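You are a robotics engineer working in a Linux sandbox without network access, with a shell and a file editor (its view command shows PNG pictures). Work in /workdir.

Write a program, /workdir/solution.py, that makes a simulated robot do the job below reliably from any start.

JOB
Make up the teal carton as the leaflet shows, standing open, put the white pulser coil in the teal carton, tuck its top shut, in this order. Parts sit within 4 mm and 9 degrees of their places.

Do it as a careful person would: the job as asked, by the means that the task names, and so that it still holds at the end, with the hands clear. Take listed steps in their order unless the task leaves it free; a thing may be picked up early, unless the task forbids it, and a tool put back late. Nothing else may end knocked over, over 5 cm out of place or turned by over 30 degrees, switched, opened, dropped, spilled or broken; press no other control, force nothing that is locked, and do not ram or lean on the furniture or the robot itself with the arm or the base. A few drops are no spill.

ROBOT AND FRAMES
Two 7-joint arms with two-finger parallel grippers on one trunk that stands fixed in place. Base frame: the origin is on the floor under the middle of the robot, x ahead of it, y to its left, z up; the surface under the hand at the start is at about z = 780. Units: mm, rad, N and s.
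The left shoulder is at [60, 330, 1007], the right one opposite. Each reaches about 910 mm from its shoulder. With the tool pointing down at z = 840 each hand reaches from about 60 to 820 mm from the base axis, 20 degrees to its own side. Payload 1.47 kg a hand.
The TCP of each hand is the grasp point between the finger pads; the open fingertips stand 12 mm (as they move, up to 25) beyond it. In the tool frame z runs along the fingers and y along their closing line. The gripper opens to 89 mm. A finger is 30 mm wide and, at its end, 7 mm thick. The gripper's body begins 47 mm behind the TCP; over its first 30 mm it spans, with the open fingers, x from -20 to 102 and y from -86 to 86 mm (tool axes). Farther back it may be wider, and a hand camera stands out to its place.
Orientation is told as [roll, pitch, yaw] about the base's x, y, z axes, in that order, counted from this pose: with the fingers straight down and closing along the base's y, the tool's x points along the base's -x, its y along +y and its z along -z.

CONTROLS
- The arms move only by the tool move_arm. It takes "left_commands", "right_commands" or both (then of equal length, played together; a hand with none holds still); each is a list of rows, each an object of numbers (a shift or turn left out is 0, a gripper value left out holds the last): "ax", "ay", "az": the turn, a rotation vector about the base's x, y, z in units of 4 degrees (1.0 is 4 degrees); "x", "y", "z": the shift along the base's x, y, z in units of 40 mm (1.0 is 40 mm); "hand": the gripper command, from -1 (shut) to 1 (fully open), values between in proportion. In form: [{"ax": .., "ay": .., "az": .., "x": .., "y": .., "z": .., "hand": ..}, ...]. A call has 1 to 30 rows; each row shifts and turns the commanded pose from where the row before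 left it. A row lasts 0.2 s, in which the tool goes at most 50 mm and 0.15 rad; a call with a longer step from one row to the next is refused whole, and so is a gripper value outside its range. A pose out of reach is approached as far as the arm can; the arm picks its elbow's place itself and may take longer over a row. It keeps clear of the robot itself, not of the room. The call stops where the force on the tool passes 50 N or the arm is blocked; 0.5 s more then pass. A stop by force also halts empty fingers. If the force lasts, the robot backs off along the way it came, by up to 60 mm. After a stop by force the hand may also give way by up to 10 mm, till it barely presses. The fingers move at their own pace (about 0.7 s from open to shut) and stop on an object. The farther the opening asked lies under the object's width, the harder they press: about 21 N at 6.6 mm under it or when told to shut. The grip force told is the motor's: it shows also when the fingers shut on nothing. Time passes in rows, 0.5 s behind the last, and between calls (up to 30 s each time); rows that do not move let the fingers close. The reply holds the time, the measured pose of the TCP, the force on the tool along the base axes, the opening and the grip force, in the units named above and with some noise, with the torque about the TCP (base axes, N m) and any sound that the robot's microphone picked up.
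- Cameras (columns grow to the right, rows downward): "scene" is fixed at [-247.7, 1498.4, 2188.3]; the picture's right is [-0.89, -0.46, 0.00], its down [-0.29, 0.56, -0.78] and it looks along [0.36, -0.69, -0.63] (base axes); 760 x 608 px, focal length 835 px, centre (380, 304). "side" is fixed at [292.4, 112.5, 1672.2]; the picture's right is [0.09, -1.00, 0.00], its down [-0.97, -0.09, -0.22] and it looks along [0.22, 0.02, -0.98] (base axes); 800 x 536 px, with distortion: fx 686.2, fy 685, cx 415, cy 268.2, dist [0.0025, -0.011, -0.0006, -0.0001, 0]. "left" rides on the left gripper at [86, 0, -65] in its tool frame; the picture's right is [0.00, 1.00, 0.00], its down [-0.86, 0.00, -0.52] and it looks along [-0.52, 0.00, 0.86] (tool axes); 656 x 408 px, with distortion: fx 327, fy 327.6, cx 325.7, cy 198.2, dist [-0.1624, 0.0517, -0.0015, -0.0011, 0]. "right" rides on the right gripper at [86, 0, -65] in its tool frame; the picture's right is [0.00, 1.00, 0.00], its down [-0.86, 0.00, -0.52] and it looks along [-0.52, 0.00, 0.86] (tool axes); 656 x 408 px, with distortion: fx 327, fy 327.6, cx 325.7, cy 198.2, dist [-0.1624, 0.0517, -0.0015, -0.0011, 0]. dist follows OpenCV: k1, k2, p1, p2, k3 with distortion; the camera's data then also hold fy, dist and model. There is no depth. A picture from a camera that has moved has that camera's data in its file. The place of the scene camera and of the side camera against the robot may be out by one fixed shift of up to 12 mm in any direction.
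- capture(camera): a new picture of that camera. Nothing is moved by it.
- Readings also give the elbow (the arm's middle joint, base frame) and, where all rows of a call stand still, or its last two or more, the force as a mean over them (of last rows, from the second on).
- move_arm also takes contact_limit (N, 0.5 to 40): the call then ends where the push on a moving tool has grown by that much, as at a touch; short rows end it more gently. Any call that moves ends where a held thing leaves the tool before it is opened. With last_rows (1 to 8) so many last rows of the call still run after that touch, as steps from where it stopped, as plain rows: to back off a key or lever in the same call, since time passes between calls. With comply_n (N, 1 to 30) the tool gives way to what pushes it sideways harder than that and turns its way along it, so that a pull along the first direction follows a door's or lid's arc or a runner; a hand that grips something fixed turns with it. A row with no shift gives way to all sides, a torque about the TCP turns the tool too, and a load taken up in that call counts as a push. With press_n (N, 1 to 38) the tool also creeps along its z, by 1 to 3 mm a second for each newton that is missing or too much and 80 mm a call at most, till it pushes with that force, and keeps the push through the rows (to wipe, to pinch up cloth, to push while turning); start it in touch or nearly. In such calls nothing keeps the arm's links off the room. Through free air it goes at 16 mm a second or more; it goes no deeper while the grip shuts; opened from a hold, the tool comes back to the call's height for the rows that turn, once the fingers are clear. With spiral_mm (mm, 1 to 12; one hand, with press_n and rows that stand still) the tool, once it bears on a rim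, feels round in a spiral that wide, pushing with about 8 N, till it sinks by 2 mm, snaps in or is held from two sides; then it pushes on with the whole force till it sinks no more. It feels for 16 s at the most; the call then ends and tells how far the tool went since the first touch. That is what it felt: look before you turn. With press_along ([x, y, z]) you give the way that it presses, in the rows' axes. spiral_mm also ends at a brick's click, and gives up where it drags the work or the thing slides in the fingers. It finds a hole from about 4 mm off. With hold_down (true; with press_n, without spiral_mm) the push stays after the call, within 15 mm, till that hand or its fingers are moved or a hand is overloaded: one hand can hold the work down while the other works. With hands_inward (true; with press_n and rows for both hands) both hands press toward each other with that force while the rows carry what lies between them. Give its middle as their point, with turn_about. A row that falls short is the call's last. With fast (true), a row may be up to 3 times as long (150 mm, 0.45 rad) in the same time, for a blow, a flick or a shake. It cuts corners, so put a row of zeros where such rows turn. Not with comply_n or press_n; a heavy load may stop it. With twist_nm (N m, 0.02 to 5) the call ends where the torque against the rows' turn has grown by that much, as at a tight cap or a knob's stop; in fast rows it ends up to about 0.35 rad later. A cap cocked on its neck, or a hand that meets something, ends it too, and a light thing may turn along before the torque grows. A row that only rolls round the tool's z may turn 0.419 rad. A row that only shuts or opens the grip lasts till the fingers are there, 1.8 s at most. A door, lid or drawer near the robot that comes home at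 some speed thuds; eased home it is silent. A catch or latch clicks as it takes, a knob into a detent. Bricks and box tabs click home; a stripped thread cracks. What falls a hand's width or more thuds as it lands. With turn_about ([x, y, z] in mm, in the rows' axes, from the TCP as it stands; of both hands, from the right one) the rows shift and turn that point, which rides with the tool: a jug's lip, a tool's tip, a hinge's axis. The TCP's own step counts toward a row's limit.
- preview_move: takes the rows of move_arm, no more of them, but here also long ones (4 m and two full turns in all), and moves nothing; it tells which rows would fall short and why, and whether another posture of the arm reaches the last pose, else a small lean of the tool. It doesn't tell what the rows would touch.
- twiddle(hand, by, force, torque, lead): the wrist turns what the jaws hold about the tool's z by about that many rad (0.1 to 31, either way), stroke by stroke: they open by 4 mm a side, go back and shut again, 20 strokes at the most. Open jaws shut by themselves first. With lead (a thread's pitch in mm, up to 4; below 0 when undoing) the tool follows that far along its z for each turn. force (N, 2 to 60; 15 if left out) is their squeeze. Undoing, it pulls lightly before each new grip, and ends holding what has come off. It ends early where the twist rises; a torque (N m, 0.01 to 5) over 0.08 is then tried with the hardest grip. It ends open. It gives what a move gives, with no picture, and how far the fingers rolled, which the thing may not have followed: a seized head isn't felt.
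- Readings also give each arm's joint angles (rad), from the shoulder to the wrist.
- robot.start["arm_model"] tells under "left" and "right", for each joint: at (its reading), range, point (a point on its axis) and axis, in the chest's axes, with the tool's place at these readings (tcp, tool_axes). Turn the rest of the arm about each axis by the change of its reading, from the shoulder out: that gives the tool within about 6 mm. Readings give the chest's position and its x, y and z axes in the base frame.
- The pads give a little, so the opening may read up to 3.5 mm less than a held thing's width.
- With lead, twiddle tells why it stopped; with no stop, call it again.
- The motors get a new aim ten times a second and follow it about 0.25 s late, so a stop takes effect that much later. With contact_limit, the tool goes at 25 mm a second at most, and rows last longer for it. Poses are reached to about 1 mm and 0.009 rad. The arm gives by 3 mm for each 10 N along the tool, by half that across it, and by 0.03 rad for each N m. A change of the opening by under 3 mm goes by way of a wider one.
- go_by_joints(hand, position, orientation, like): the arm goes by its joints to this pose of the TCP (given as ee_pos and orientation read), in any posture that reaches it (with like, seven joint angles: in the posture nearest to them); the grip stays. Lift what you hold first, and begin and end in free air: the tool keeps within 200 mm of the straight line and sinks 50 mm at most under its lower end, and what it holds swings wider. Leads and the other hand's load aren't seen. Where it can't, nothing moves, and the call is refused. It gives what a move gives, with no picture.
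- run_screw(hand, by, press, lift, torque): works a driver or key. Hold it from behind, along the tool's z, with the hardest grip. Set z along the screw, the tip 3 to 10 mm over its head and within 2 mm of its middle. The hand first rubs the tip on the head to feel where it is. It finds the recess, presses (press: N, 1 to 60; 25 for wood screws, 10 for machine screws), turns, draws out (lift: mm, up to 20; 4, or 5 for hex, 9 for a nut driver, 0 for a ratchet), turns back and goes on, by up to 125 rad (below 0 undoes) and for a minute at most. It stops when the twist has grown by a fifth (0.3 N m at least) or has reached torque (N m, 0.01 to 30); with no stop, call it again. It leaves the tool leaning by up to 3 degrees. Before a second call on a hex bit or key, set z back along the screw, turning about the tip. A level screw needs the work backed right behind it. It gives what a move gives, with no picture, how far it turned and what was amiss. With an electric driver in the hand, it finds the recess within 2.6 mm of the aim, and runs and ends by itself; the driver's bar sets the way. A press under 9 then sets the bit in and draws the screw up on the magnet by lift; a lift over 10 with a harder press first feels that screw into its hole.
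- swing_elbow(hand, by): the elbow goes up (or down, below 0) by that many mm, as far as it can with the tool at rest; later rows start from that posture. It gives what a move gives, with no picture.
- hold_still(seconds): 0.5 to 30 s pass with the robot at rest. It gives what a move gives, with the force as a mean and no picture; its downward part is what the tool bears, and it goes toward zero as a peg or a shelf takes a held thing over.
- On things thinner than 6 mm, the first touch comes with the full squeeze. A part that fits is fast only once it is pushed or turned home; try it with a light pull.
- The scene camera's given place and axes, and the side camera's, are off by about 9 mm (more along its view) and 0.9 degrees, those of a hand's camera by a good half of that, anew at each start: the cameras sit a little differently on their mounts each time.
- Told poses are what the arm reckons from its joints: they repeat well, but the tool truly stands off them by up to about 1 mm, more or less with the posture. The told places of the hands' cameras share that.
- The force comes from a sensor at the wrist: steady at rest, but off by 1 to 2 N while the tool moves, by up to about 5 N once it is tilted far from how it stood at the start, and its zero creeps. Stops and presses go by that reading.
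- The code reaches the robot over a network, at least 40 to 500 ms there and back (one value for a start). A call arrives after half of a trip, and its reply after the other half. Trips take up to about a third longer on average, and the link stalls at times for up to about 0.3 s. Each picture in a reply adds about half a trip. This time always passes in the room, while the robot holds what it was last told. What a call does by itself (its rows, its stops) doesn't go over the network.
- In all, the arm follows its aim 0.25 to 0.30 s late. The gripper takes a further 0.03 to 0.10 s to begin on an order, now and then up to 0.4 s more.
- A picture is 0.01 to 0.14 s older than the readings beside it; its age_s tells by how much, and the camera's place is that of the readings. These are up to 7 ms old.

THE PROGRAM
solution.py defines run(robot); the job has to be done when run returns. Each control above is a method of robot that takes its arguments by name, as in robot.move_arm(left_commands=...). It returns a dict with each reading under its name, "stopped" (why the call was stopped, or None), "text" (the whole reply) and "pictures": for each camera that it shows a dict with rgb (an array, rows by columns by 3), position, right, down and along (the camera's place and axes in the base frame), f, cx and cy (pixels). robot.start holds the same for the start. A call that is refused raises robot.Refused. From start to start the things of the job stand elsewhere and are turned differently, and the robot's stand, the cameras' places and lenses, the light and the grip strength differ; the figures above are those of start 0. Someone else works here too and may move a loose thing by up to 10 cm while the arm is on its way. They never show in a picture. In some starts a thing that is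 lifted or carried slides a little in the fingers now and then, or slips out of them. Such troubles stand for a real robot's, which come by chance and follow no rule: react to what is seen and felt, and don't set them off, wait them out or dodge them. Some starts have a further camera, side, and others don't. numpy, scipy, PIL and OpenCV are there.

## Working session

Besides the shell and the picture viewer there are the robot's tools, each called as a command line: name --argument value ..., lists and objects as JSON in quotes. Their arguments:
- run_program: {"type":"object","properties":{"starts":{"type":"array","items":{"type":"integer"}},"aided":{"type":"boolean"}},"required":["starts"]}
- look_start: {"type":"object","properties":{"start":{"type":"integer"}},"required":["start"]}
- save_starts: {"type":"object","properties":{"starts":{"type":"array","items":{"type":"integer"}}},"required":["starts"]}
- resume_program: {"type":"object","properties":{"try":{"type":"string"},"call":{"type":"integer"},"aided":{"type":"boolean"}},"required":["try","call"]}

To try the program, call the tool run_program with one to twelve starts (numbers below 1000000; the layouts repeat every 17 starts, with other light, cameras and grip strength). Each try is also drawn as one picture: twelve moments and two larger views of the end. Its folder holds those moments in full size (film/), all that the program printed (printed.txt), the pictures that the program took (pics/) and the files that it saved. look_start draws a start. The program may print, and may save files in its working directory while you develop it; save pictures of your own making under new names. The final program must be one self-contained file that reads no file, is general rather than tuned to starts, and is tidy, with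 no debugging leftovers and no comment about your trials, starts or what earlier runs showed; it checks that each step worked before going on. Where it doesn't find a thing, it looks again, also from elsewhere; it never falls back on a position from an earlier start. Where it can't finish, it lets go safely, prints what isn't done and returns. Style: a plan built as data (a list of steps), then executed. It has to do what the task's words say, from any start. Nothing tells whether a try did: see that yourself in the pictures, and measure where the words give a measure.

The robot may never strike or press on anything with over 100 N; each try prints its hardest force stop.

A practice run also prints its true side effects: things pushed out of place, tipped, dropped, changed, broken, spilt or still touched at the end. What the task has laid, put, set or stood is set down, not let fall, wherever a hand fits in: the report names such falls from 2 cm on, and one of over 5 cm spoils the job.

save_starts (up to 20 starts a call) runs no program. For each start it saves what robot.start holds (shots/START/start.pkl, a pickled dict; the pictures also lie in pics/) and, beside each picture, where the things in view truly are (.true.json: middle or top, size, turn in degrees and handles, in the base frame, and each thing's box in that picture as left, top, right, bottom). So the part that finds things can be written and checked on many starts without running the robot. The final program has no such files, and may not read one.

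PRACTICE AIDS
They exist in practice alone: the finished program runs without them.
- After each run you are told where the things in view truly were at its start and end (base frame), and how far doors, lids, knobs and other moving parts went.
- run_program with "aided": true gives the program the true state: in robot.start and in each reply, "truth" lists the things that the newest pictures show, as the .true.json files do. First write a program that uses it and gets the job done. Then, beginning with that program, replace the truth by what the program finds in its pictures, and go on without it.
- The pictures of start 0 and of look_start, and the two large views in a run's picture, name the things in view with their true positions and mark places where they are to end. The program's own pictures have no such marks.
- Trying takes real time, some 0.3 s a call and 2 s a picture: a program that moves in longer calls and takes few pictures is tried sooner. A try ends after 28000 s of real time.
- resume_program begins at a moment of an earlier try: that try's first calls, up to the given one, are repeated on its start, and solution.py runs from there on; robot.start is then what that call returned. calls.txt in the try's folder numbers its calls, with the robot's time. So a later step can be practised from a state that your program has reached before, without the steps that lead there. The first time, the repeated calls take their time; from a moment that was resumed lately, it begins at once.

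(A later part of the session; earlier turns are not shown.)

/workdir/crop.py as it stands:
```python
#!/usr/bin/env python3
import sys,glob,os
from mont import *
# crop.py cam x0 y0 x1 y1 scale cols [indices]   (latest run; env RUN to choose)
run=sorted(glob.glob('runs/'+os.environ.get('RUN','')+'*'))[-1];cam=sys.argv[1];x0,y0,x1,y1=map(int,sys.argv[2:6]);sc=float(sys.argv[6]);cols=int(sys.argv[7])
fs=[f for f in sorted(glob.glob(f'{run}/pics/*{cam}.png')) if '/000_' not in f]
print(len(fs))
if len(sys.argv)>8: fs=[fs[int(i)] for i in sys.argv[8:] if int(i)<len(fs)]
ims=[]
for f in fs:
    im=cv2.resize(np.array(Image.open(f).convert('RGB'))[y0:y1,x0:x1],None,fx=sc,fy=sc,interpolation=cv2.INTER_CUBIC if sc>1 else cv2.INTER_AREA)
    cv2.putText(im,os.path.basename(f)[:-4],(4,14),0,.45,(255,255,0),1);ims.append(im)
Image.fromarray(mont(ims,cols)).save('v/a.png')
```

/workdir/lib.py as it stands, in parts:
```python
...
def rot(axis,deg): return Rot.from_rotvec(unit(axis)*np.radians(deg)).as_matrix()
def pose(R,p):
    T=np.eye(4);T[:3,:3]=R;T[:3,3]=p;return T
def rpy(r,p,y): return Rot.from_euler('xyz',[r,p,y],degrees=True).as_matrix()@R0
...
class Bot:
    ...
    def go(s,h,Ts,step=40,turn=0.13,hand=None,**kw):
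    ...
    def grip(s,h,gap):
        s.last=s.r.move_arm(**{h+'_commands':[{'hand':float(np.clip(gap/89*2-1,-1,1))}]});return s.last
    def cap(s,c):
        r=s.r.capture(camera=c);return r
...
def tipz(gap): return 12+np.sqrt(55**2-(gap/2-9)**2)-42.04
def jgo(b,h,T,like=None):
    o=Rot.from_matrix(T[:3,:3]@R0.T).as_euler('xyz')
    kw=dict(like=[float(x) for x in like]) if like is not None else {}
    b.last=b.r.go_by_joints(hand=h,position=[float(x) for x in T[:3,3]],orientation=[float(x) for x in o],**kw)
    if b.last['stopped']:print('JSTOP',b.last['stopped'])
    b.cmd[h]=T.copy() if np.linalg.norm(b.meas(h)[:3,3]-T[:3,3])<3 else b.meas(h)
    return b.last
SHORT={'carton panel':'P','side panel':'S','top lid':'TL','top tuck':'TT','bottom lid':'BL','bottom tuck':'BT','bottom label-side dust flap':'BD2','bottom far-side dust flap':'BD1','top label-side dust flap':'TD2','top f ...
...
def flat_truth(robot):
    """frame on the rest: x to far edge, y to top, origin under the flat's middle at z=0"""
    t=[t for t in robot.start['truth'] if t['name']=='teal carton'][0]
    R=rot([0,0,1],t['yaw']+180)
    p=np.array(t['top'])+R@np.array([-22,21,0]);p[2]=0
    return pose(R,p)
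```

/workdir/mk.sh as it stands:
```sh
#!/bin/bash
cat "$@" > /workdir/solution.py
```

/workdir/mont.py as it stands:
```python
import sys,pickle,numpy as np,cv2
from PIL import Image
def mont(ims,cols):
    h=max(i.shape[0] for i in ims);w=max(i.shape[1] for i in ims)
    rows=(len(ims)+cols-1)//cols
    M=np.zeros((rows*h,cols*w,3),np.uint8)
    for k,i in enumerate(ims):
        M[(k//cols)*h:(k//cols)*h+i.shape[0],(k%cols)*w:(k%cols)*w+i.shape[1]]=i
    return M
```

View /workdir/v/a.png

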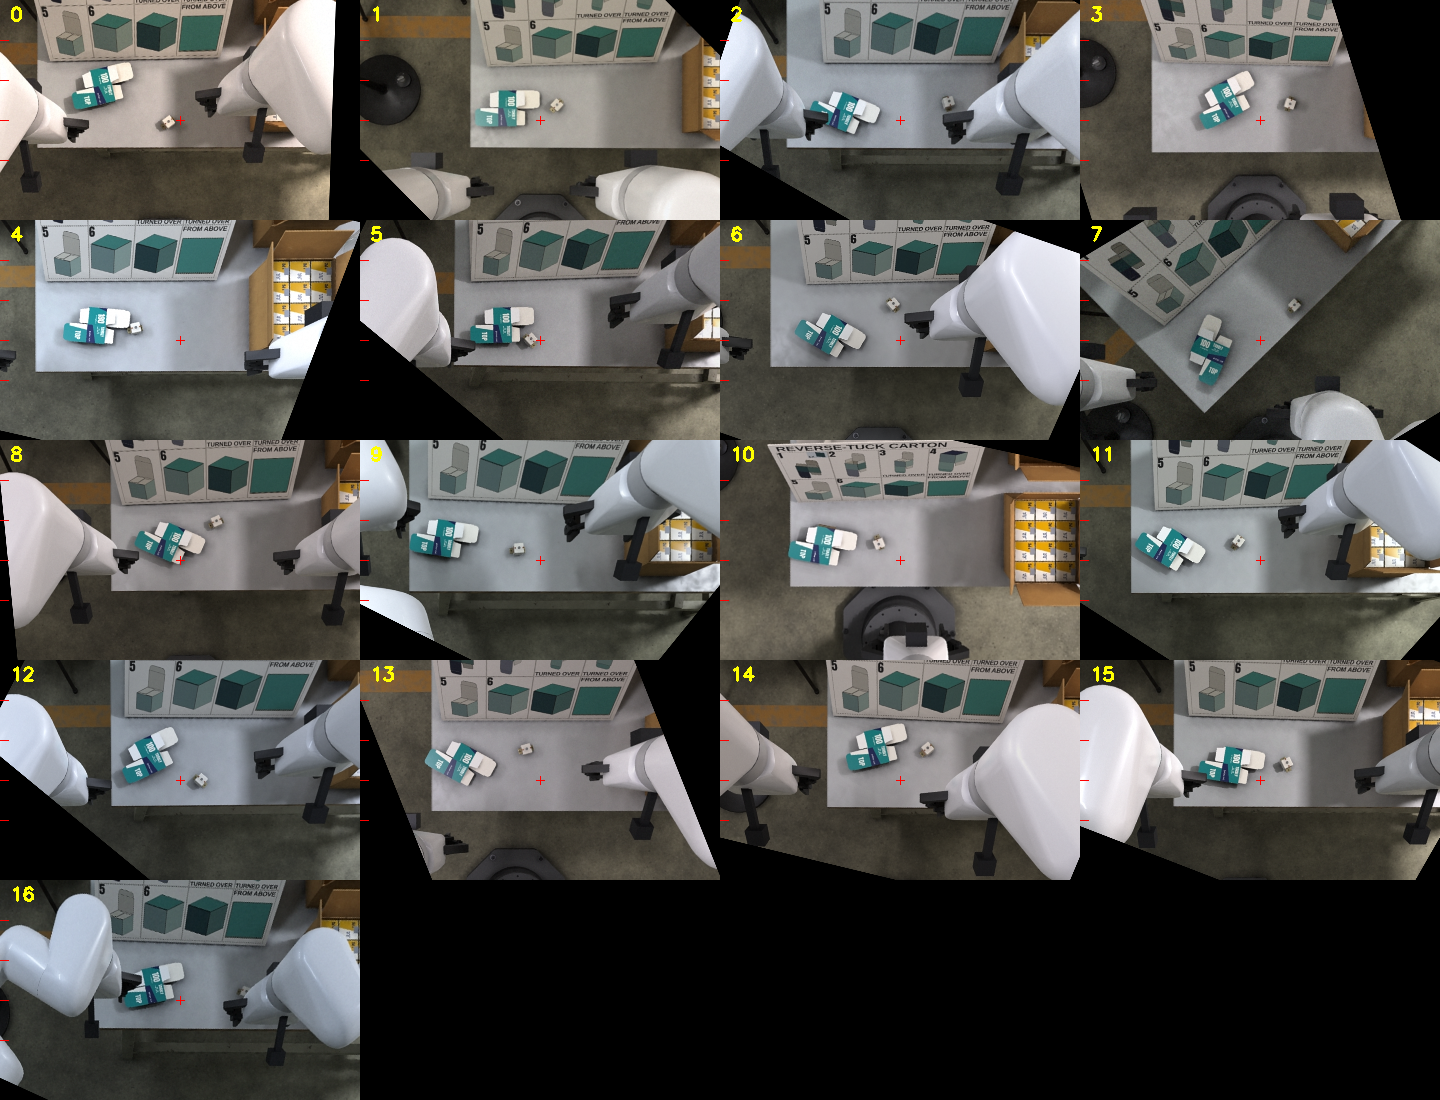

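```bash
cd /workdir
python3 - <<'E'
s=open('lib.py').read()
s=s.replace("R@np.array([-22,21,0])","R@np.array([-22,20.55,0])")
s+='''
def about(T,p,axis,deg):
    R=rot(axis,deg);p=np.asarray(p,float);return pose(R,p-R@p)@T
def shift(T,d):
    U=T.copy();U[:3,3]+=d;return U
def parts(T):
    o={}
    for t in T:
        n=SHORT.get(t['name'])
        if t['name']=='teal carton':n='C' if 'centre' in t else 'G'
        if t['name']=='white pulser coil':n='coil'
        if n:o[n]=t
    return o
def tube(b,W,tag,cam='left'):
    p=parts(b.cap(cam)['truth']);I=np.linalg.inv(W)
    f=lambda x:(I@np.r_[x,1])[:3].round(1).tolist()
    print(tag,'S',p['S']['now'] if 'S' in p else None,'corner',f(p['S']['pivot']) if 'S' in p else None,'mid',f(p['G']['top']),'yaw',p['G']['yaw'],'gap',b.last['left_finger_gap'],'gf',b.last['left_grip_force'],'Fz',b.last['left_contact_force'][2])
'''
open('lib.py','w').write(s)
E
cat > s1.py <<'E'
def open_flat(b,W):
    h='left'
    b.go('right',pose(rpy(0,0,0),[400,-300,1120]))
    jgo(b,h,pose(rpy(0,0,-90),[450,200,1050]),[0.6,0.37,-0.11,1.98,0.06,0.8,2.03])
    def P(x,z,be,gap=88.8): # near fingertip inner edge
        R=rot([0,1,0],-be)@rpy(0,0,-90)
        ny=R[:,1]*np.sign(R[0,1])
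        return W@pose(R,np.array([x,0,z])+ny*gap/2-R[:,2]*tipz(gap))
    def M(x,z,be,gap,back=10.5): # point on the tool axis, back from the tips
        R=rot([0,1,0],-be)@rpy(0,0,-90)
        return W@pose(R,np.array([x,0,z])-R[:,2]*(tipz(gap)-back))
    b.go(h,[P(-48,900,12),P(-48,820,12)])
    b.go(h,[P(-48,788,12),P(-40,788,12)],step=5)
    b.go(h,[P(-40,788,3.5),P(-40,790,-2.5)],turn=.03)
    b.grip(h,80)
    b.go(h,M(4,822,-2.5,80),step=6);tube(b,W,'up')
    t=np.radians(22);L=40.5
    c=np.array([36,797])
    b.go(h,M(c[0]-L*np.sin(t),c[1]+L*np.cos(t),22,37),step=10);tube(b,W,'tilt')
    b.grip(h,37);tube(b,W,'over')
    b.r.hold_still(seconds=1);tube(b,W,'over')
    for g,be,x,z in((48,22,19,830),(58,20,17,826),(68,12,14,824),(76,0,14,824)):
        b.go(h,M(x,z,be,g),step=10,hand=g/44.5-1);tube(b,W,g)
    b.r.hold_still(seconds=2);tube(b,W,'rest')
    def G(gap):
        R=rot([1,0,0],-15)@rpy(0,0,-90)
        return W@pose(R,np.array([14,-4,796+44-30])-R[:,2]*tipz(gap))
    b.go(h,G(44));tube(b,W,'pre')
    b.grip(h,38);tube(b,W,'grip')
    b.go(h,shift(G(44),[0,0,40]),step=10);tube(b,W,'lift')
E
cat > exp.py <<'E'
def run(robot):
    b=Bot(robot);W=flat_truth(robot)
    open_flat(b,W)
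E
./mk.sh lib.py s1.py exp.py
```

```text
(no output)
```

run_program --starts '[9]' --aided true

```text
start 9: the program ran to its end; ended at 42 s after 30 calls; force stops 0; side effects: teal carton is still touched; teal carton  back is still touched; picture: runs/010_start9/film.png
truly, at the start (base frame, mm): white pulser coil middle [530.0, 56.0, 790.0], turned 94.0 degrees; teal carton top [571.0, 212.0, 819.0], turned 171.0 degrees; back box flap middle [565.0, -194.0, 915.0], turned to -18.0 degrees (shut 90.0, open -18.0); top tuck middle [542.0, 311.0, 802.0], turned to 0.0 degrees (shut 90.0, open 0.0); top lid middle [538.0, 283.0, 802.0], turned to 0.0 degrees (shut 90.0, open 0.0); carton panel middle [531.0, 239.0, 802.0], turned to 6.0 degrees (shut 0.0, open 90.0); side panel middle [531.0, 239.0, 799.0], turned to 6.0 degrees (shut 0.0, open 90.0); top far-side dust flap middle [578.0, 265.0, 800.0], turned to 0.0 degrees (shut 90.0, open 0.0); carton panel middle [574.0, 233.0, 800.0], turned to 6.0 degrees (shut 0.0, open 90.0); bottom label-side dust flap middle [524.0, 208.0, 799.0], turned to -0.0 degrees (shut 90.0, open 0.0); left box flap middle [456.0, -280.0, 912.0], turned to -18.0 degrees (shut 90.0, open -18.0); sealed carton middle [495.0, -233.0, 850.0], turned 0.0 degrees; blank rest middle [555.0, 236.0, 789.0], turned -99.0 degrees; sealed carton middle [542.0, -233.0, 850.0], turned 0.0 degrees; bottom far-side dust flap middle [570.0, 200.0, 799.0], turned to 0.0 degrees (shut 90.0, open 0.0); bottom lid middle [567.0, 189.0, 796.0], turned to -0.0 degrees (shut 90.0, open 0.0)
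truly, at the end (base frame, mm): teal carton middle [588.0, 230.0, 859.0], turned 164.0 degrees; white pulser coil middle [530.0, 56.0, 790.0], turned 94.0 degrees; teal carton top [563.0, 213.0, 859.0], turned 164.0 degrees; carton panel middle [566.0, 234.0, 881.0], turned to 89.2 degrees (shut 0.0, open 90.0); carton panel middle [544.0, 237.0, 858.0], turned to 89.1 degrees (shut 0.0, open 90.0); top far-side dust flap middle [570.0, 266.0, 881.0], turned to 0.0 degrees (shut 90.0, open 0.0); bottom far-side dust flap middle [562.0, 202.0, 881.0], turned to 0.0 degrees (shut 90.0, open 0.0); side panel middle [566.0, 234.0, 836.0], turned to 89.2 degrees (shut 0.0, open 90.0); top label-side dust flap middle [573.0, 265.0, 836.0], turned to -0.0 degrees (shut 90.0, open 0.0); bottom label-side dust flap middle [560.0, 202.0, 836.0], turned to -0.0 degrees (shut 90.0, open 0.0); top lid middle [551.0, 281.0, 858.0], turned to 0.1 degrees (shut 90.0, open 0.0); bottom lid middle [581.0, 186.0, 859.0], turned to -0.5 degrees (shut 90.0, open 0.0); top tuck middle [556.0, 308.0, 858.0], turned to 0.0 degrees (shut 90.0, open 0.0); bottom tuck middle [577.0, 159.0, 859.0], turned to -0.0 degrees (shut 90.0, open 0.0); blank rest middle [555.0, 236.0, 789.0], turned -99.0 degrees; left box flap middle [456.0, -280.0, 912.0], turned to -18.0 degrees (shut 90.0, open -18.0)
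truly, parts that move: back box flap turns from 90 (shut) to -18 (open) degrees: -18 at the start, -18 to -18 on the way, -18 at the end; top tuck turns from 90 (shut) to 0 (open) degrees: 0 at the start, 0 to 0 on the way, 0 at the end; top lid turns from 90 (shut) to 0 (open) degrees: 0 at the start, 0 to 0.3 on the way, 0.1 at the end; carton panel turns from 0 (shut) to 90 (open) degrees: 6 at the start, 6 to 6 on the way, 6 at the end; side panel turns from 0 (shut) to 90 (open) degrees: 6 at the start, 5.9 to 133.6 on the way, 89.2 at the end; top far-side dust flap turns from 90 (shut) to 0 (open) degrees: 0 at the start, 0 to 0 on the way, 0 at the end; carton panel turns from 0 (shut) to 90 (open) degrees: 6 at the start, 6 to 6 on the way, 6 at the end; bottom label-side dust flap turns from 90 (shut) to 0 (open) degrees: -0 at the start, -0 to -0 on the way, -0 at the end
up S 53.1 corner [2.1, -22.7, 804.0] mid [13.9, -20.8, 833.0] yaw 171.0 gap 79.2 gf 0.3 Fz -0.1
tilt S 53.2 corner [24.3, -22.2, 826.0] mid [23.0, -20.4, 857.0] yaw 171.0 gap 79.2 gf 0.3 Fz -0.5
over S 133.6 corner [34.5, -22.6, 797.0] mid [13.9, -20.8, 820.0] yaw 170.0 gap 36.0 gf 0.0 Fz -0.5
over S 133.6 corner [34.5, -22.6, 797.0] mid [13.9, -20.8, 820.0] yaw 171.0 gap 36.0 gf 0.0 Fz -0.5
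48 S 115.3 corner [37.6, -23.1, 797.0] mid [16.9, -20.3, 820.0] yaw 171.0 gap 47.9 gf 0.0 Fz -0.4
58 S 101.2 corner [41.4, -21.5, 797.0] mid [15.8, -19.5, 814.0] yaw -9.0 gap 58.1 gf 0.0 Fz -0.1
68 S 101.2 corner [41.4, -21.5, 797.0] mid [15.8, -19.5, 814.0] yaw -9.0 gap 68.0 gf 0.1 Fz 0.0
76 S 101.2 corner [41.4, -21.5, 797.0] mid [15.8, -19.5, 814.0] yaw -9.0 gap 75.9 gf 0.2 Fz 0.1
rest S 101.2 corner [41.4, -21.5, 797.0] mid [15.8, -19.5, 814.0] yaw -9.0 gap 75.9 gf 0.2 Fz 0.1
pre S 101.2 corner [41.4, -21.5, 797.0] mid [15.8, -19.5, 814.0] yaw -9.0 gap 75.9 gf 0.1 Fz 0.3
grip S 89.2 corner [35.6, -23.5, 797.0] mid [13.9, -20.8, 819.0] yaw 171.0 gap 45.9 gf 22.1 Fz 0.2
lift S 89.2 corner [35.5, -22.5, 837.0] mid [13.9, -20.8, 859.0] yaw 162.0 gap 45.9 gf 22.1 Fz 0.0
```

```bash
cd /workdir; ./crop.py left 130 60 530 408 0.9 4 2 4 5 6 7 9 10 11
```

```text
12
```

View /workdir/v/a.png

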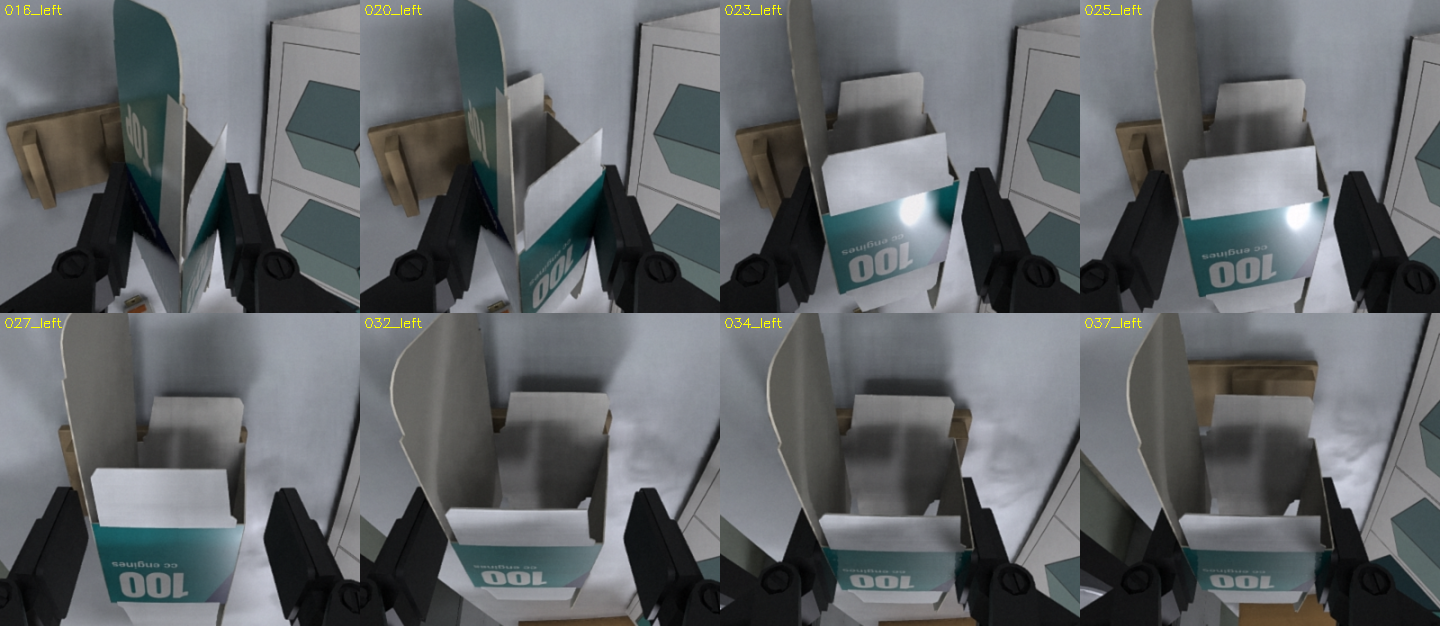

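```bash
cd /workdir; ls; cat lib.py; cat s1.py; cat exp.py; cat mk.sh
```

```text
crop.py
exp.py
kin.py
lib.py
mk.sh
mont.py
pics
pv.py
rp.sh
runs
s1.py
shots
solution.py
start0
v
import numpy as np, cv2, time
from scipy.spatial.transform import Rotation as Rot
R0=np.diag([-1.,1.,-1.])
def unit(v):
    v=np.asarray(v,float); return v/np.linalg.norm(v)
def rot(axis,deg): return Rot.from_rotvec(unit(axis)*np.radians(deg)).as_matrix()
def pose(R,p):
    T=np.eye(4);T[:3,:3]=R;T[:3,3]=p;return T
def rpy(r,p,y): return Rot.from_euler('xyz',[r,p,y],degrees=True).as_matrix()@R0
def frame(z,x=None,y=None):
    z=unit(z)
    if x is not None:
        x=np.asarray(x,float);x=unit(x-z*(x@z));y=np.cross(z,x)
    else:
        y=np.asarray(y,float);y=unit(y-z*(y@z));x=np.cross(y,z)
    return np.column_stack([x,y,z])
class Bot:
    def __init__(s,robot):
        s.r=robot;s.last=robot.start;s.n=0
        s.cmd={h:s.meas(h) for h in('left','right')}
    def meas(s,h):
        return pose(Rot.from_euler('xyz',s.last[h+'_orientation']).as_matrix()@R0,s.last[h+'_ee_pos'])
    def rows(s,T0,Ts,step=40,turn=0.13,hand=None):
        out=[]
        for T in Ts:
            d=T[:3,3]-T0[:3,3];w=Rot.from_matrix(T[:3,:3]@T0[:3,:3].T).as_rotvec()
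            n=max(1,int(np.ceil(max(np.linalg.norm(d)/step,np.linalg.norm(w)/turn))))
            a=np.degrees(w)/4/n;b=d/40/n
            for i in range(n):
                r=dict(x=float(b[0]),y=float(b[1]),z=float(b[2]),ax=float(a[0]),ay=float(a[1]),az=float(a[2]))
                if hand is not None:r['hand']=hand
                out.append(r)
            T0=T
        return out
    def go(s,h,Ts,step=40,turn=0.13,hand=None,**kw):
        if not isinstance(Ts,list):Ts=[Ts]
        rows=s.rows(s.cmd[h],Ts,step,turn,hand)
        for i in range(0,len(rows),30):
            s.last=s.r.move_arm(**{h+'_commands':rows[i:i+30]},**kw)
            if s.last['stopped']:
                print('STOP',h,s.last['stopped']);s.cmd[h]=s.meas(h);return s.last
        s.cmd[h]=Ts[-1].copy()
        e=np.linalg.norm(s.meas(h)[:3,3]-Ts[-1][:3,3])
        if e>4 or 'out of reach' in s.last['text']:
            print('off',h,round(e,1),[l for l in s.last['text'].split('\n') if 'reach' in l]);s.cmd[h]=s.meas(h)
        return s.last
    def grip(s,h,gap):
        s.last=s.r.move_arm(**{h+'_commands':[{'hand':float(np.clip(gap/89*2-1,-1,1))}]});return s.last
    def cap(s,c):
        r=s.r.capture(camera=c);return r
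    def show(s,h,tag=''):
        L=s.last;print(tag,h,'t',L['clock'],'pos',L[h+'_ee_pos'],'F',L[h+'_contact_force'],'gap',L[h+'_finger_gap'],'gf',L[h+'_grip_force'])
def look(target,direction,dist,xhint):
    """tool pose whose camera looks along direction at target"""
    a=unit(direction);d=-np.asarray(xhint,float);d=unit(d-a*(d@a));r=np.cross(d,a)
    Ct=np.column_stack([[0,1,0],[-.8573,0,-.5147],[-.5147,0,.8573]])
    R=np.column_stack([r,d,a])@Ct.T
    R=Rot.from_matrix(R).as_matrix()
    return pose(R,np.asarray(target)-a*dist-R@np.array([86,0,-65.]))
def tipz(gap): return 12+np.sqrt(55**2-(gap/2-9)**2)-42.04
def jgo(b,h,T,like=None):
    o=Rot.from_matrix(T[:3,:3]@R0.T).as_euler('xyz')
    kw=dict(like=[float(x) for x in like]) if like is not None else {}
    b.last=b.r.go_by_joints(hand=h,position=[float(x) for x in T[:3,3]],orientation=[float(x) for x in o],**kw)
    if b.last['stopped']:print('JSTOP',b.last['stopped'])
    b.cmd[h]=T.copy() if np.linalg.norm(b.meas(h)[:3,3]-T[:3,3])<3 else b.meas(h)
    return b.last
SHORT={'carton panel':'P','side panel':'S','top lid':'TL','top tuck':'TT','bottom lid':'BL','bottom tuck':'BT','bottom label-side dust flap':'BD2','bottom far-side dust flap':'BD1','top label-side dust flap':'TD2','top far-side dust flap':'TD1'}
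def tr(r,tag=''):
    T=r.get('truth') or []
    o=' '.join(f"{SHORT[t['name']]}={t['now']}" for t in sorted(T,key=lambda t:t['name']) if t['name'] in SHORT)
    o+=' '+' '.join(f"{t['name'][:5]}{t.get('centre') or t.get('top')}y{t.get('yaw')}t{t.get('tilt')}" for t in T if t['name'] in('teal carton','blank rest','white pulser coil'))
    print(tag,o)
def tq(b,tag='',cam='left',h='left',keys=('S',)):
    T=b.cap(cam).get('truth') or []
    o=' '.join(f"{SHORT[t['name']]}={t['now']}" for t in sorted(T,key=lambda t:t['name']) if SHORT.get(t['name']) in keys)
    o+=' '+' '.join(f"{[int(x) for x in t['centre']]}" for t in T if t['name']=='teal carton' and 'centre' in t)
    L=b.last;print(tag,o,'gap',L[h+'_finger_gap'],'gf',L[h+'_grip_force'],'F',L[h+'_contact_force'])
def flat_truth(robot):
    """frame on the rest: x to far edge, y to top, origin under the flat's middle at z=0"""
    t=[t for t in robot.start['truth'] if t['name']=='teal carton'][0]
    R=rot([0,0,1],t['yaw']+180)
    p=np.array(t['top'])+R@np.array([-22,20.55,0]);p[2]=0
    return pose(R,p)

def about(T,p,axis,deg):
    R=rot(axis,deg);p=np.asarray(p,float);return pose(R,p-R@p)@T
def shift(T,d):
    U=T.copy();U[:3,3]+=d;return U
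def parts(T):
    o={}
    for t in T:
        n=SHORT.get(t['name'])
        if t['name']=='teal carton':n='C' if 'centre' in t else 'G'
        if t['name']=='white pulser coil':n='coil'
        if n:o[n]=t
    return o
def tube(b,W,tag,cam='left'):
    p=parts(b.cap(cam)['truth']);I=np.linalg.inv(W)
    f=lambda x:(I@np.r_[x,1])[:3].round(1).tolist()
    print(tag,'S',p['S']['now'] if 'S' in p else None,'corner',f(p['S']['pivot']) if 'S' in p else None,'mid',f(p['G']['top']),'yaw',p['G']['yaw'],'gap',b.last['left_finger_gap'],'gf',b.last['left_grip_force'],'Fz',b.last['left_contact_force'][2])
def open_flat(b,W):
    h='left'
    b.go('right',pose(rpy(0,0,0),[400,-300,1120]))
    jgo(b,h,pose(rpy(0,0,-90),[450,200,1050]),[0.6,0.37,-0.11,1.98,0.06,0.8,2.03])
    def P(x,z,be,gap=88.8): # near fingertip inner edge
        R=rot([0,1,0],-be)@rpy(0,0,-90)
        ny=R[:,1]*np.sign(R[0,1])
        return W@pose(R,np.array([x,0,z])+ny*gap/2-R[:,2]*tipz(gap))
    def M(x,z,be,gap,back=10.5): # point on the tool axis, back from the tips
        R=rot([0,1,0],-be)@rpy(0,0,-90)
        return W@pose(R,np.array([x,0,z])-R[:,2]*(tipz(gap)-back))
    b.go(h,[P(-48,900,12),P(-48,820,12)])
    b.go(h,[P(-48,788,12),P(-40,788,12)],step=5)
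    b.go(h,[P(-40,788,3.5),P(-40,790,-2.5)],turn=.03)
    b.grip(h,80)
    b.go(h,M(4,822,-2.5,80),step=6);tube(b,W,'up')
    t=np.radians(22);L=40.5
    c=np.array([36,797])
    b.go(h,M(c[0]-L*np.sin(t),c[1]+L*np.cos(t),22,37),step=10);tube(b,W,'tilt')
    b.grip(h,37);tube(b,W,'over')
    b.r.hold_still(seconds=1);tube(b,W,'over')
    for g,be,x,z in((48,22,19,830),(58,20,17,826),(68,12,14,824),(76,0,14,824)):
        b.go(h,M(x,z,be,g),step=10,hand=g/44.5-1);tube(b,W,g)
    b.r.hold_still(seconds=2);tube(b,W,'rest')
    def G(gap):
        R=rot([1,0,0],-15)@rpy(0,0,-90)
        return W@pose(R,np.array([14,-4,796+44-30])-R[:,2]*tipz(gap))
    b.go(h,G(44));tube(b,W,'pre')
    b.grip(h,38);tube(b,W,'grip')
    b.go(h,shift(G(44),[0,0,40]),step=10);tube(b,W,'lift')
def run(robot):
    b=Bot(robot);W=flat_truth(robot)
    open_flat(b,W)
#!/bin/bash
cat "$@" > /workdir/solution.py
```

```bash
cd /workdir; cat kin.py; cat pv.py crop.py; ls runs runs/010* | head -40; cat shots/9/pics/*left*.true.json | head -c 3500
```

```text
import numpy as np
from scipy.spatial.transform import Rotation as Rot
class Kin:
    def __init__(s,start,h):
        m=start['arm_model'][h];c=np.array(start['chest position'])
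        s.at=np.array(m['at']);s.lim=np.array(m['range']);s.p=np.array(m['point'])+c
        s.a=np.array(m['axis']);s.a/=np.linalg.norm(s.a,axis=1)[:,None]
        s.tcp=np.array(m['tcp'])+c;s.R=Rot.from_matrix(np.array(m['tool_axes']).T).as_matrix()
        s.K=[np.array([[0,-z,y],[z,0,-x],[-y,x,0]]) for x,y,z in s.a]
    def fk(s,q):
        R=np.eye(3);t=np.zeros(3);P=[];A=[]
        for i in range(7):
            P.append(R@s.p[i]+t);A.append(R@s.a[i])
            d=q[i]-s.at[i];K=s.K[i];Q=np.eye(3)+np.sin(d)*K+(1-np.cos(d))*K@K
            t=t+R@(s.p[i]-Q@s.p[i]);R=R@Q
        T=np.eye(4);T[:3,:3]=R@s.R;T[:3,3]=R@s.tcp+t
        return T,np.array(P),np.array(A)
    def ik(s,T,q0,it=60,qn=None):
        q=np.array(q0,float)
        for k in range(it):
            F,P,A=s.fk(q)
            e=np.r_[(T[:3,3]-F[:3,3])/300,Rot.from_matrix(T[:3,:3]@F[:3,:3].T).as_rotvec()]
            J=np.r_[np.cross(A,F[:3,3]-P).T/300,A.T]
            Ji=J.T@np.linalg.inv(J@J.T+1e-4*np.eye(6))
            dq=Ji@e
            if qn is not None and k<it-8: dq+=0.3*(np.eye(7)-Ji@J)@(qn-q)
            elif np.abs(e).max()<1e-4:break
            dq*=min(1,0.4/max(np.abs(dq).max(),1e-9))
            q=np.clip(q+dq,s.lim[:,0],s.lim[:,1])
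        return q,np.abs(e).max()
    def margin(s,q): return np.minimum(q-s.lim[:,0],s.lim[:,1]-q).min()
    def sols(s,T,n=30,seed=0):
        g=np.random.default_rng(seed);out=[]
        for i in range(n):
            q,e=s.ik(T,g.uniform(s.lim[:,0],s.lim[:,1])*.7+[0,0,0,.4,0,0,0],qn=np.array([0,0,0,1.5,0,.8,0.]))
            if e<1e-3 and all(np.abs(q-o).max()>.25 for o in out):out.append(q)
        return sorted(out,key=lambda q:-s.margin(q))
#!/usr/bin/env python3
import sys,glob,os
from mont import *
# pv.py run scale cols names...
run=sorted(glob.glob(f'runs/{sys.argv[1]}*'))[-1];sc=float(sys.argv[2]);cols=int(sys.argv[3])
fs=[]
for n in sys.argv[4:]: fs+=sorted(glob.glob(f'{run}/pics/{n}*.png')) or sorted(glob.glob(f'{run}/{n}*.png'))
if len(sys.argv)==4: fs=[f for f in sorted(glob.glob(f'{run}/pics/*.png')) if '/000_' not in f]
ims=[]
for f in fs:
    im=cv2.resize(np.array(Image.open(f).convert('RGB')),None,fx=sc,fy=sc,interpolation=cv2.INTER_CUBIC if sc>1 else cv2.INTER_AREA)
    cv2.putText(im,os.path.basename(f)[:-4],(4,14),0,.45,(255,255,0),1);ims.append(im)
Image.fromarray(mont(ims,cols)).save('v/a.png');print(len(ims))
#!/usr/bin/env python3
import sys,glob,os
from mont import *
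# crop.py cam x0 y0 x1 y1 scale cols [indices]   (latest run; env RUN to choose)
run=sorted(glob.glob('runs/'+os.environ.get('RUN','')+'*'))[-1];cam=sys.argv[1];x0,y0,x1,y1=map(int,sys.argv[2:6]);sc=float(sys.argv[6]);cols=int(sys.argv[7])
fs=[f for f in sorted(glob.glob(f'{run}/pics/*{cam}.png')) if '/000_' not in f]
print(len(fs))
if len(sys.argv)>8: fs=[fs[int(i)] for i in sys.argv[8:] if int(i)<len(fs)]
ims=[]
for f in fs:
    im=cv2.resize(np.array(Image.open(f).convert('RGB'))[y0:y1,x0:x1],None,fx=sc,fy=sc,interpolation=cv2.INTER_CUBIC if sc>1 else cv2.INTER_AREA)
    cv2.putText(im,os.path.basename(f)[:-4],(4,14),0,.45,(255,255,0),1);ims.append(im)
Image.fromarray(mont(ims,cols)).save('v/a.png')
runs:
002_start1
003_start1
004_start1
005_start1
006_start1
007_start1
007_start5
008_start9
009_start9
010_start9

runs/010_start9:
calls.txt
film
film.png
pics
printed.txt
solution.py
{"time_s": 0.0, "things": [{"name": "white pulser coil", "centre": [530.0, 56.0, 790.0], "size": [38.0, 24.0, 20.0], "yaw": 94.0, "tilt": 0, "foot_top_z": [780.0, 800.0], "box": [47, 147, 85, 172]}, {"name": "teal carton", "top": [571.0, 212.0, 819.0], "size": [42.0, 42.0], "yaw": 171.0}, {"name": "back box flap", "centre": [565.0, -194.0, 915.0], "handles": [[565.0, -186.0, 940.0]], "moves": "turns", "axis": [1.0, 0.0, 0.0], "pivot": [565.0, -207.0, 881.0], "now": -18.0, "shut_open": [90.0, -18.0]}, {"name": "top tuck", "centre": [542.0, 311.0, 802.0], "handles": [[543.0, 314.0, 801.0]], "moves": "turns", "axis": [-0.99, 0.16, 0.0], "pivot": [541.0, 304.0, 801.0], "now": 0.0, "shut_open": [90.0, 0.0], "box": [267, 154, 281, 189]}, {"name": "top lid", "centre": [538.0, 283.0, 802.0], "handles": [[540.0, 296.0, 801.0]], "moves": "turns", "axis": [-0.99, 0.16, 0.0], "pivot": [534.0, 262.0, 801.0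], "now": 0.0, "shut_open": [90.0, 0.0], "box": [228, 146, 270, 190]}, {"name": "carton panel", "centre": [531.0, 239.0, 802.0], "moves": "turns", "axis": [-0.16, -0.99, 0.0], "pivot": [505.0, 221.0, 801.0], "now": 6.0, "shut_open": [0.0, 90.0], "box": [185, 140, 228, 184]}, {"name": "side panel", "centre": [531.0, 239.0, 799.0], "handles": [[513.0, 242.0, 801.0]], "moves": "turns", "axis": [0.16, 0.99, 0.0], "pivot": [549.0, 214.0, 797.0], "now": 6.0, "shut_open": [0.0, 90.0]}, {"name": "top far-side dust flap", "centre": [578.0, 265.0, 800.0], "handles": [[580.0, 270.0, 799.0]], "moves": "turns", "axis": [-0.98, 0.16, 0.1], "pivot": [577.0, 254.0, 799.0], "now": 0.0, "shut_open": [90.0, 0.0], "box": [227, 186, 245, 213]}, {"name": "carton panel", "centre": [574.0, 233.0, 800.0], "moves": "turns", "axis": [0.16, 0.99, 0.0], "pivot": [592.0, 207.0, 797.0], "now": 6.0, "shut_open": [0.0, 90.0], "box": [188, 177, 229, 214]}, {"name": "bottom label-side dust flap", "centre": [524.0, 208.0, 799.0], "handles": [[525.0, 202.0, 799.0]], "moves": "turns", "axis": [-0.98, 0.16, 0.1], "pivot": [527.0, 218.0, 799.0], "now": -0.0, "shut_open": [90.0, 0.0], "box": [168, 140, 188, 173]}, {"name": "left box flap", "centre": [456.0, -280.0, 912.0], "handles": [[448.0, -280.0, 936.0]], "moves": "turns", "axis": [0.0, 1.0, 0.0], "pivot": [469.0, -280.0, 878.0], "now": -18.0, "shut_open": [90.0, -18.0]}, {"name": "sealed carton", "centre": [495.0, -233.0, 850.0], "size": [45.0, 45.0, 45.0], "yaw": 0.0, "tilt": 0, "foot_top_z": [828.0, 873.0]}, {"name": "blank rest", "centre": [555.0, 236.0, 789.0], "size": [44.0, 86.0, 19.0], "yaw": -99.0, "tilt": 0, "foot_top_z": [780.0, 799.0], "box": [191, 136, 233, 186]}, {"name": "sealed carton", "centre": [542.0, -233.0, 850.0], "size": [45.0, 45.0,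 45.0], "yaw": 0.0, "tilt": 0, "foot_top_z": [828.0, 873.0]}, {"name": "bottom far-side dust flap", "centre": [570.0, 200.0, 799.0], "handles": [[568.0, 195.0, 799.0]], "moves": "turns", "axis": [0.98, -0.16, -0.1], "pivot": [571.0, 211.0, 799.0], "now": 0.0, "shut_open": [90.0, 0.0], "box": [171, 180, 192, 207]}, {"name": "bottom lid", "centre": [567.0, 189.0, 796.0], "handles": [[565.0, 176.0, 797.0]], "moves": "turns", "axis": [-0.99, 0.16, 0.0], "pivot": [570.0, 210.0, 797.0], "now": -0.0, "shut_open": [90.0, 0.0], "box": [152, 170, 191, 208]}]}
```

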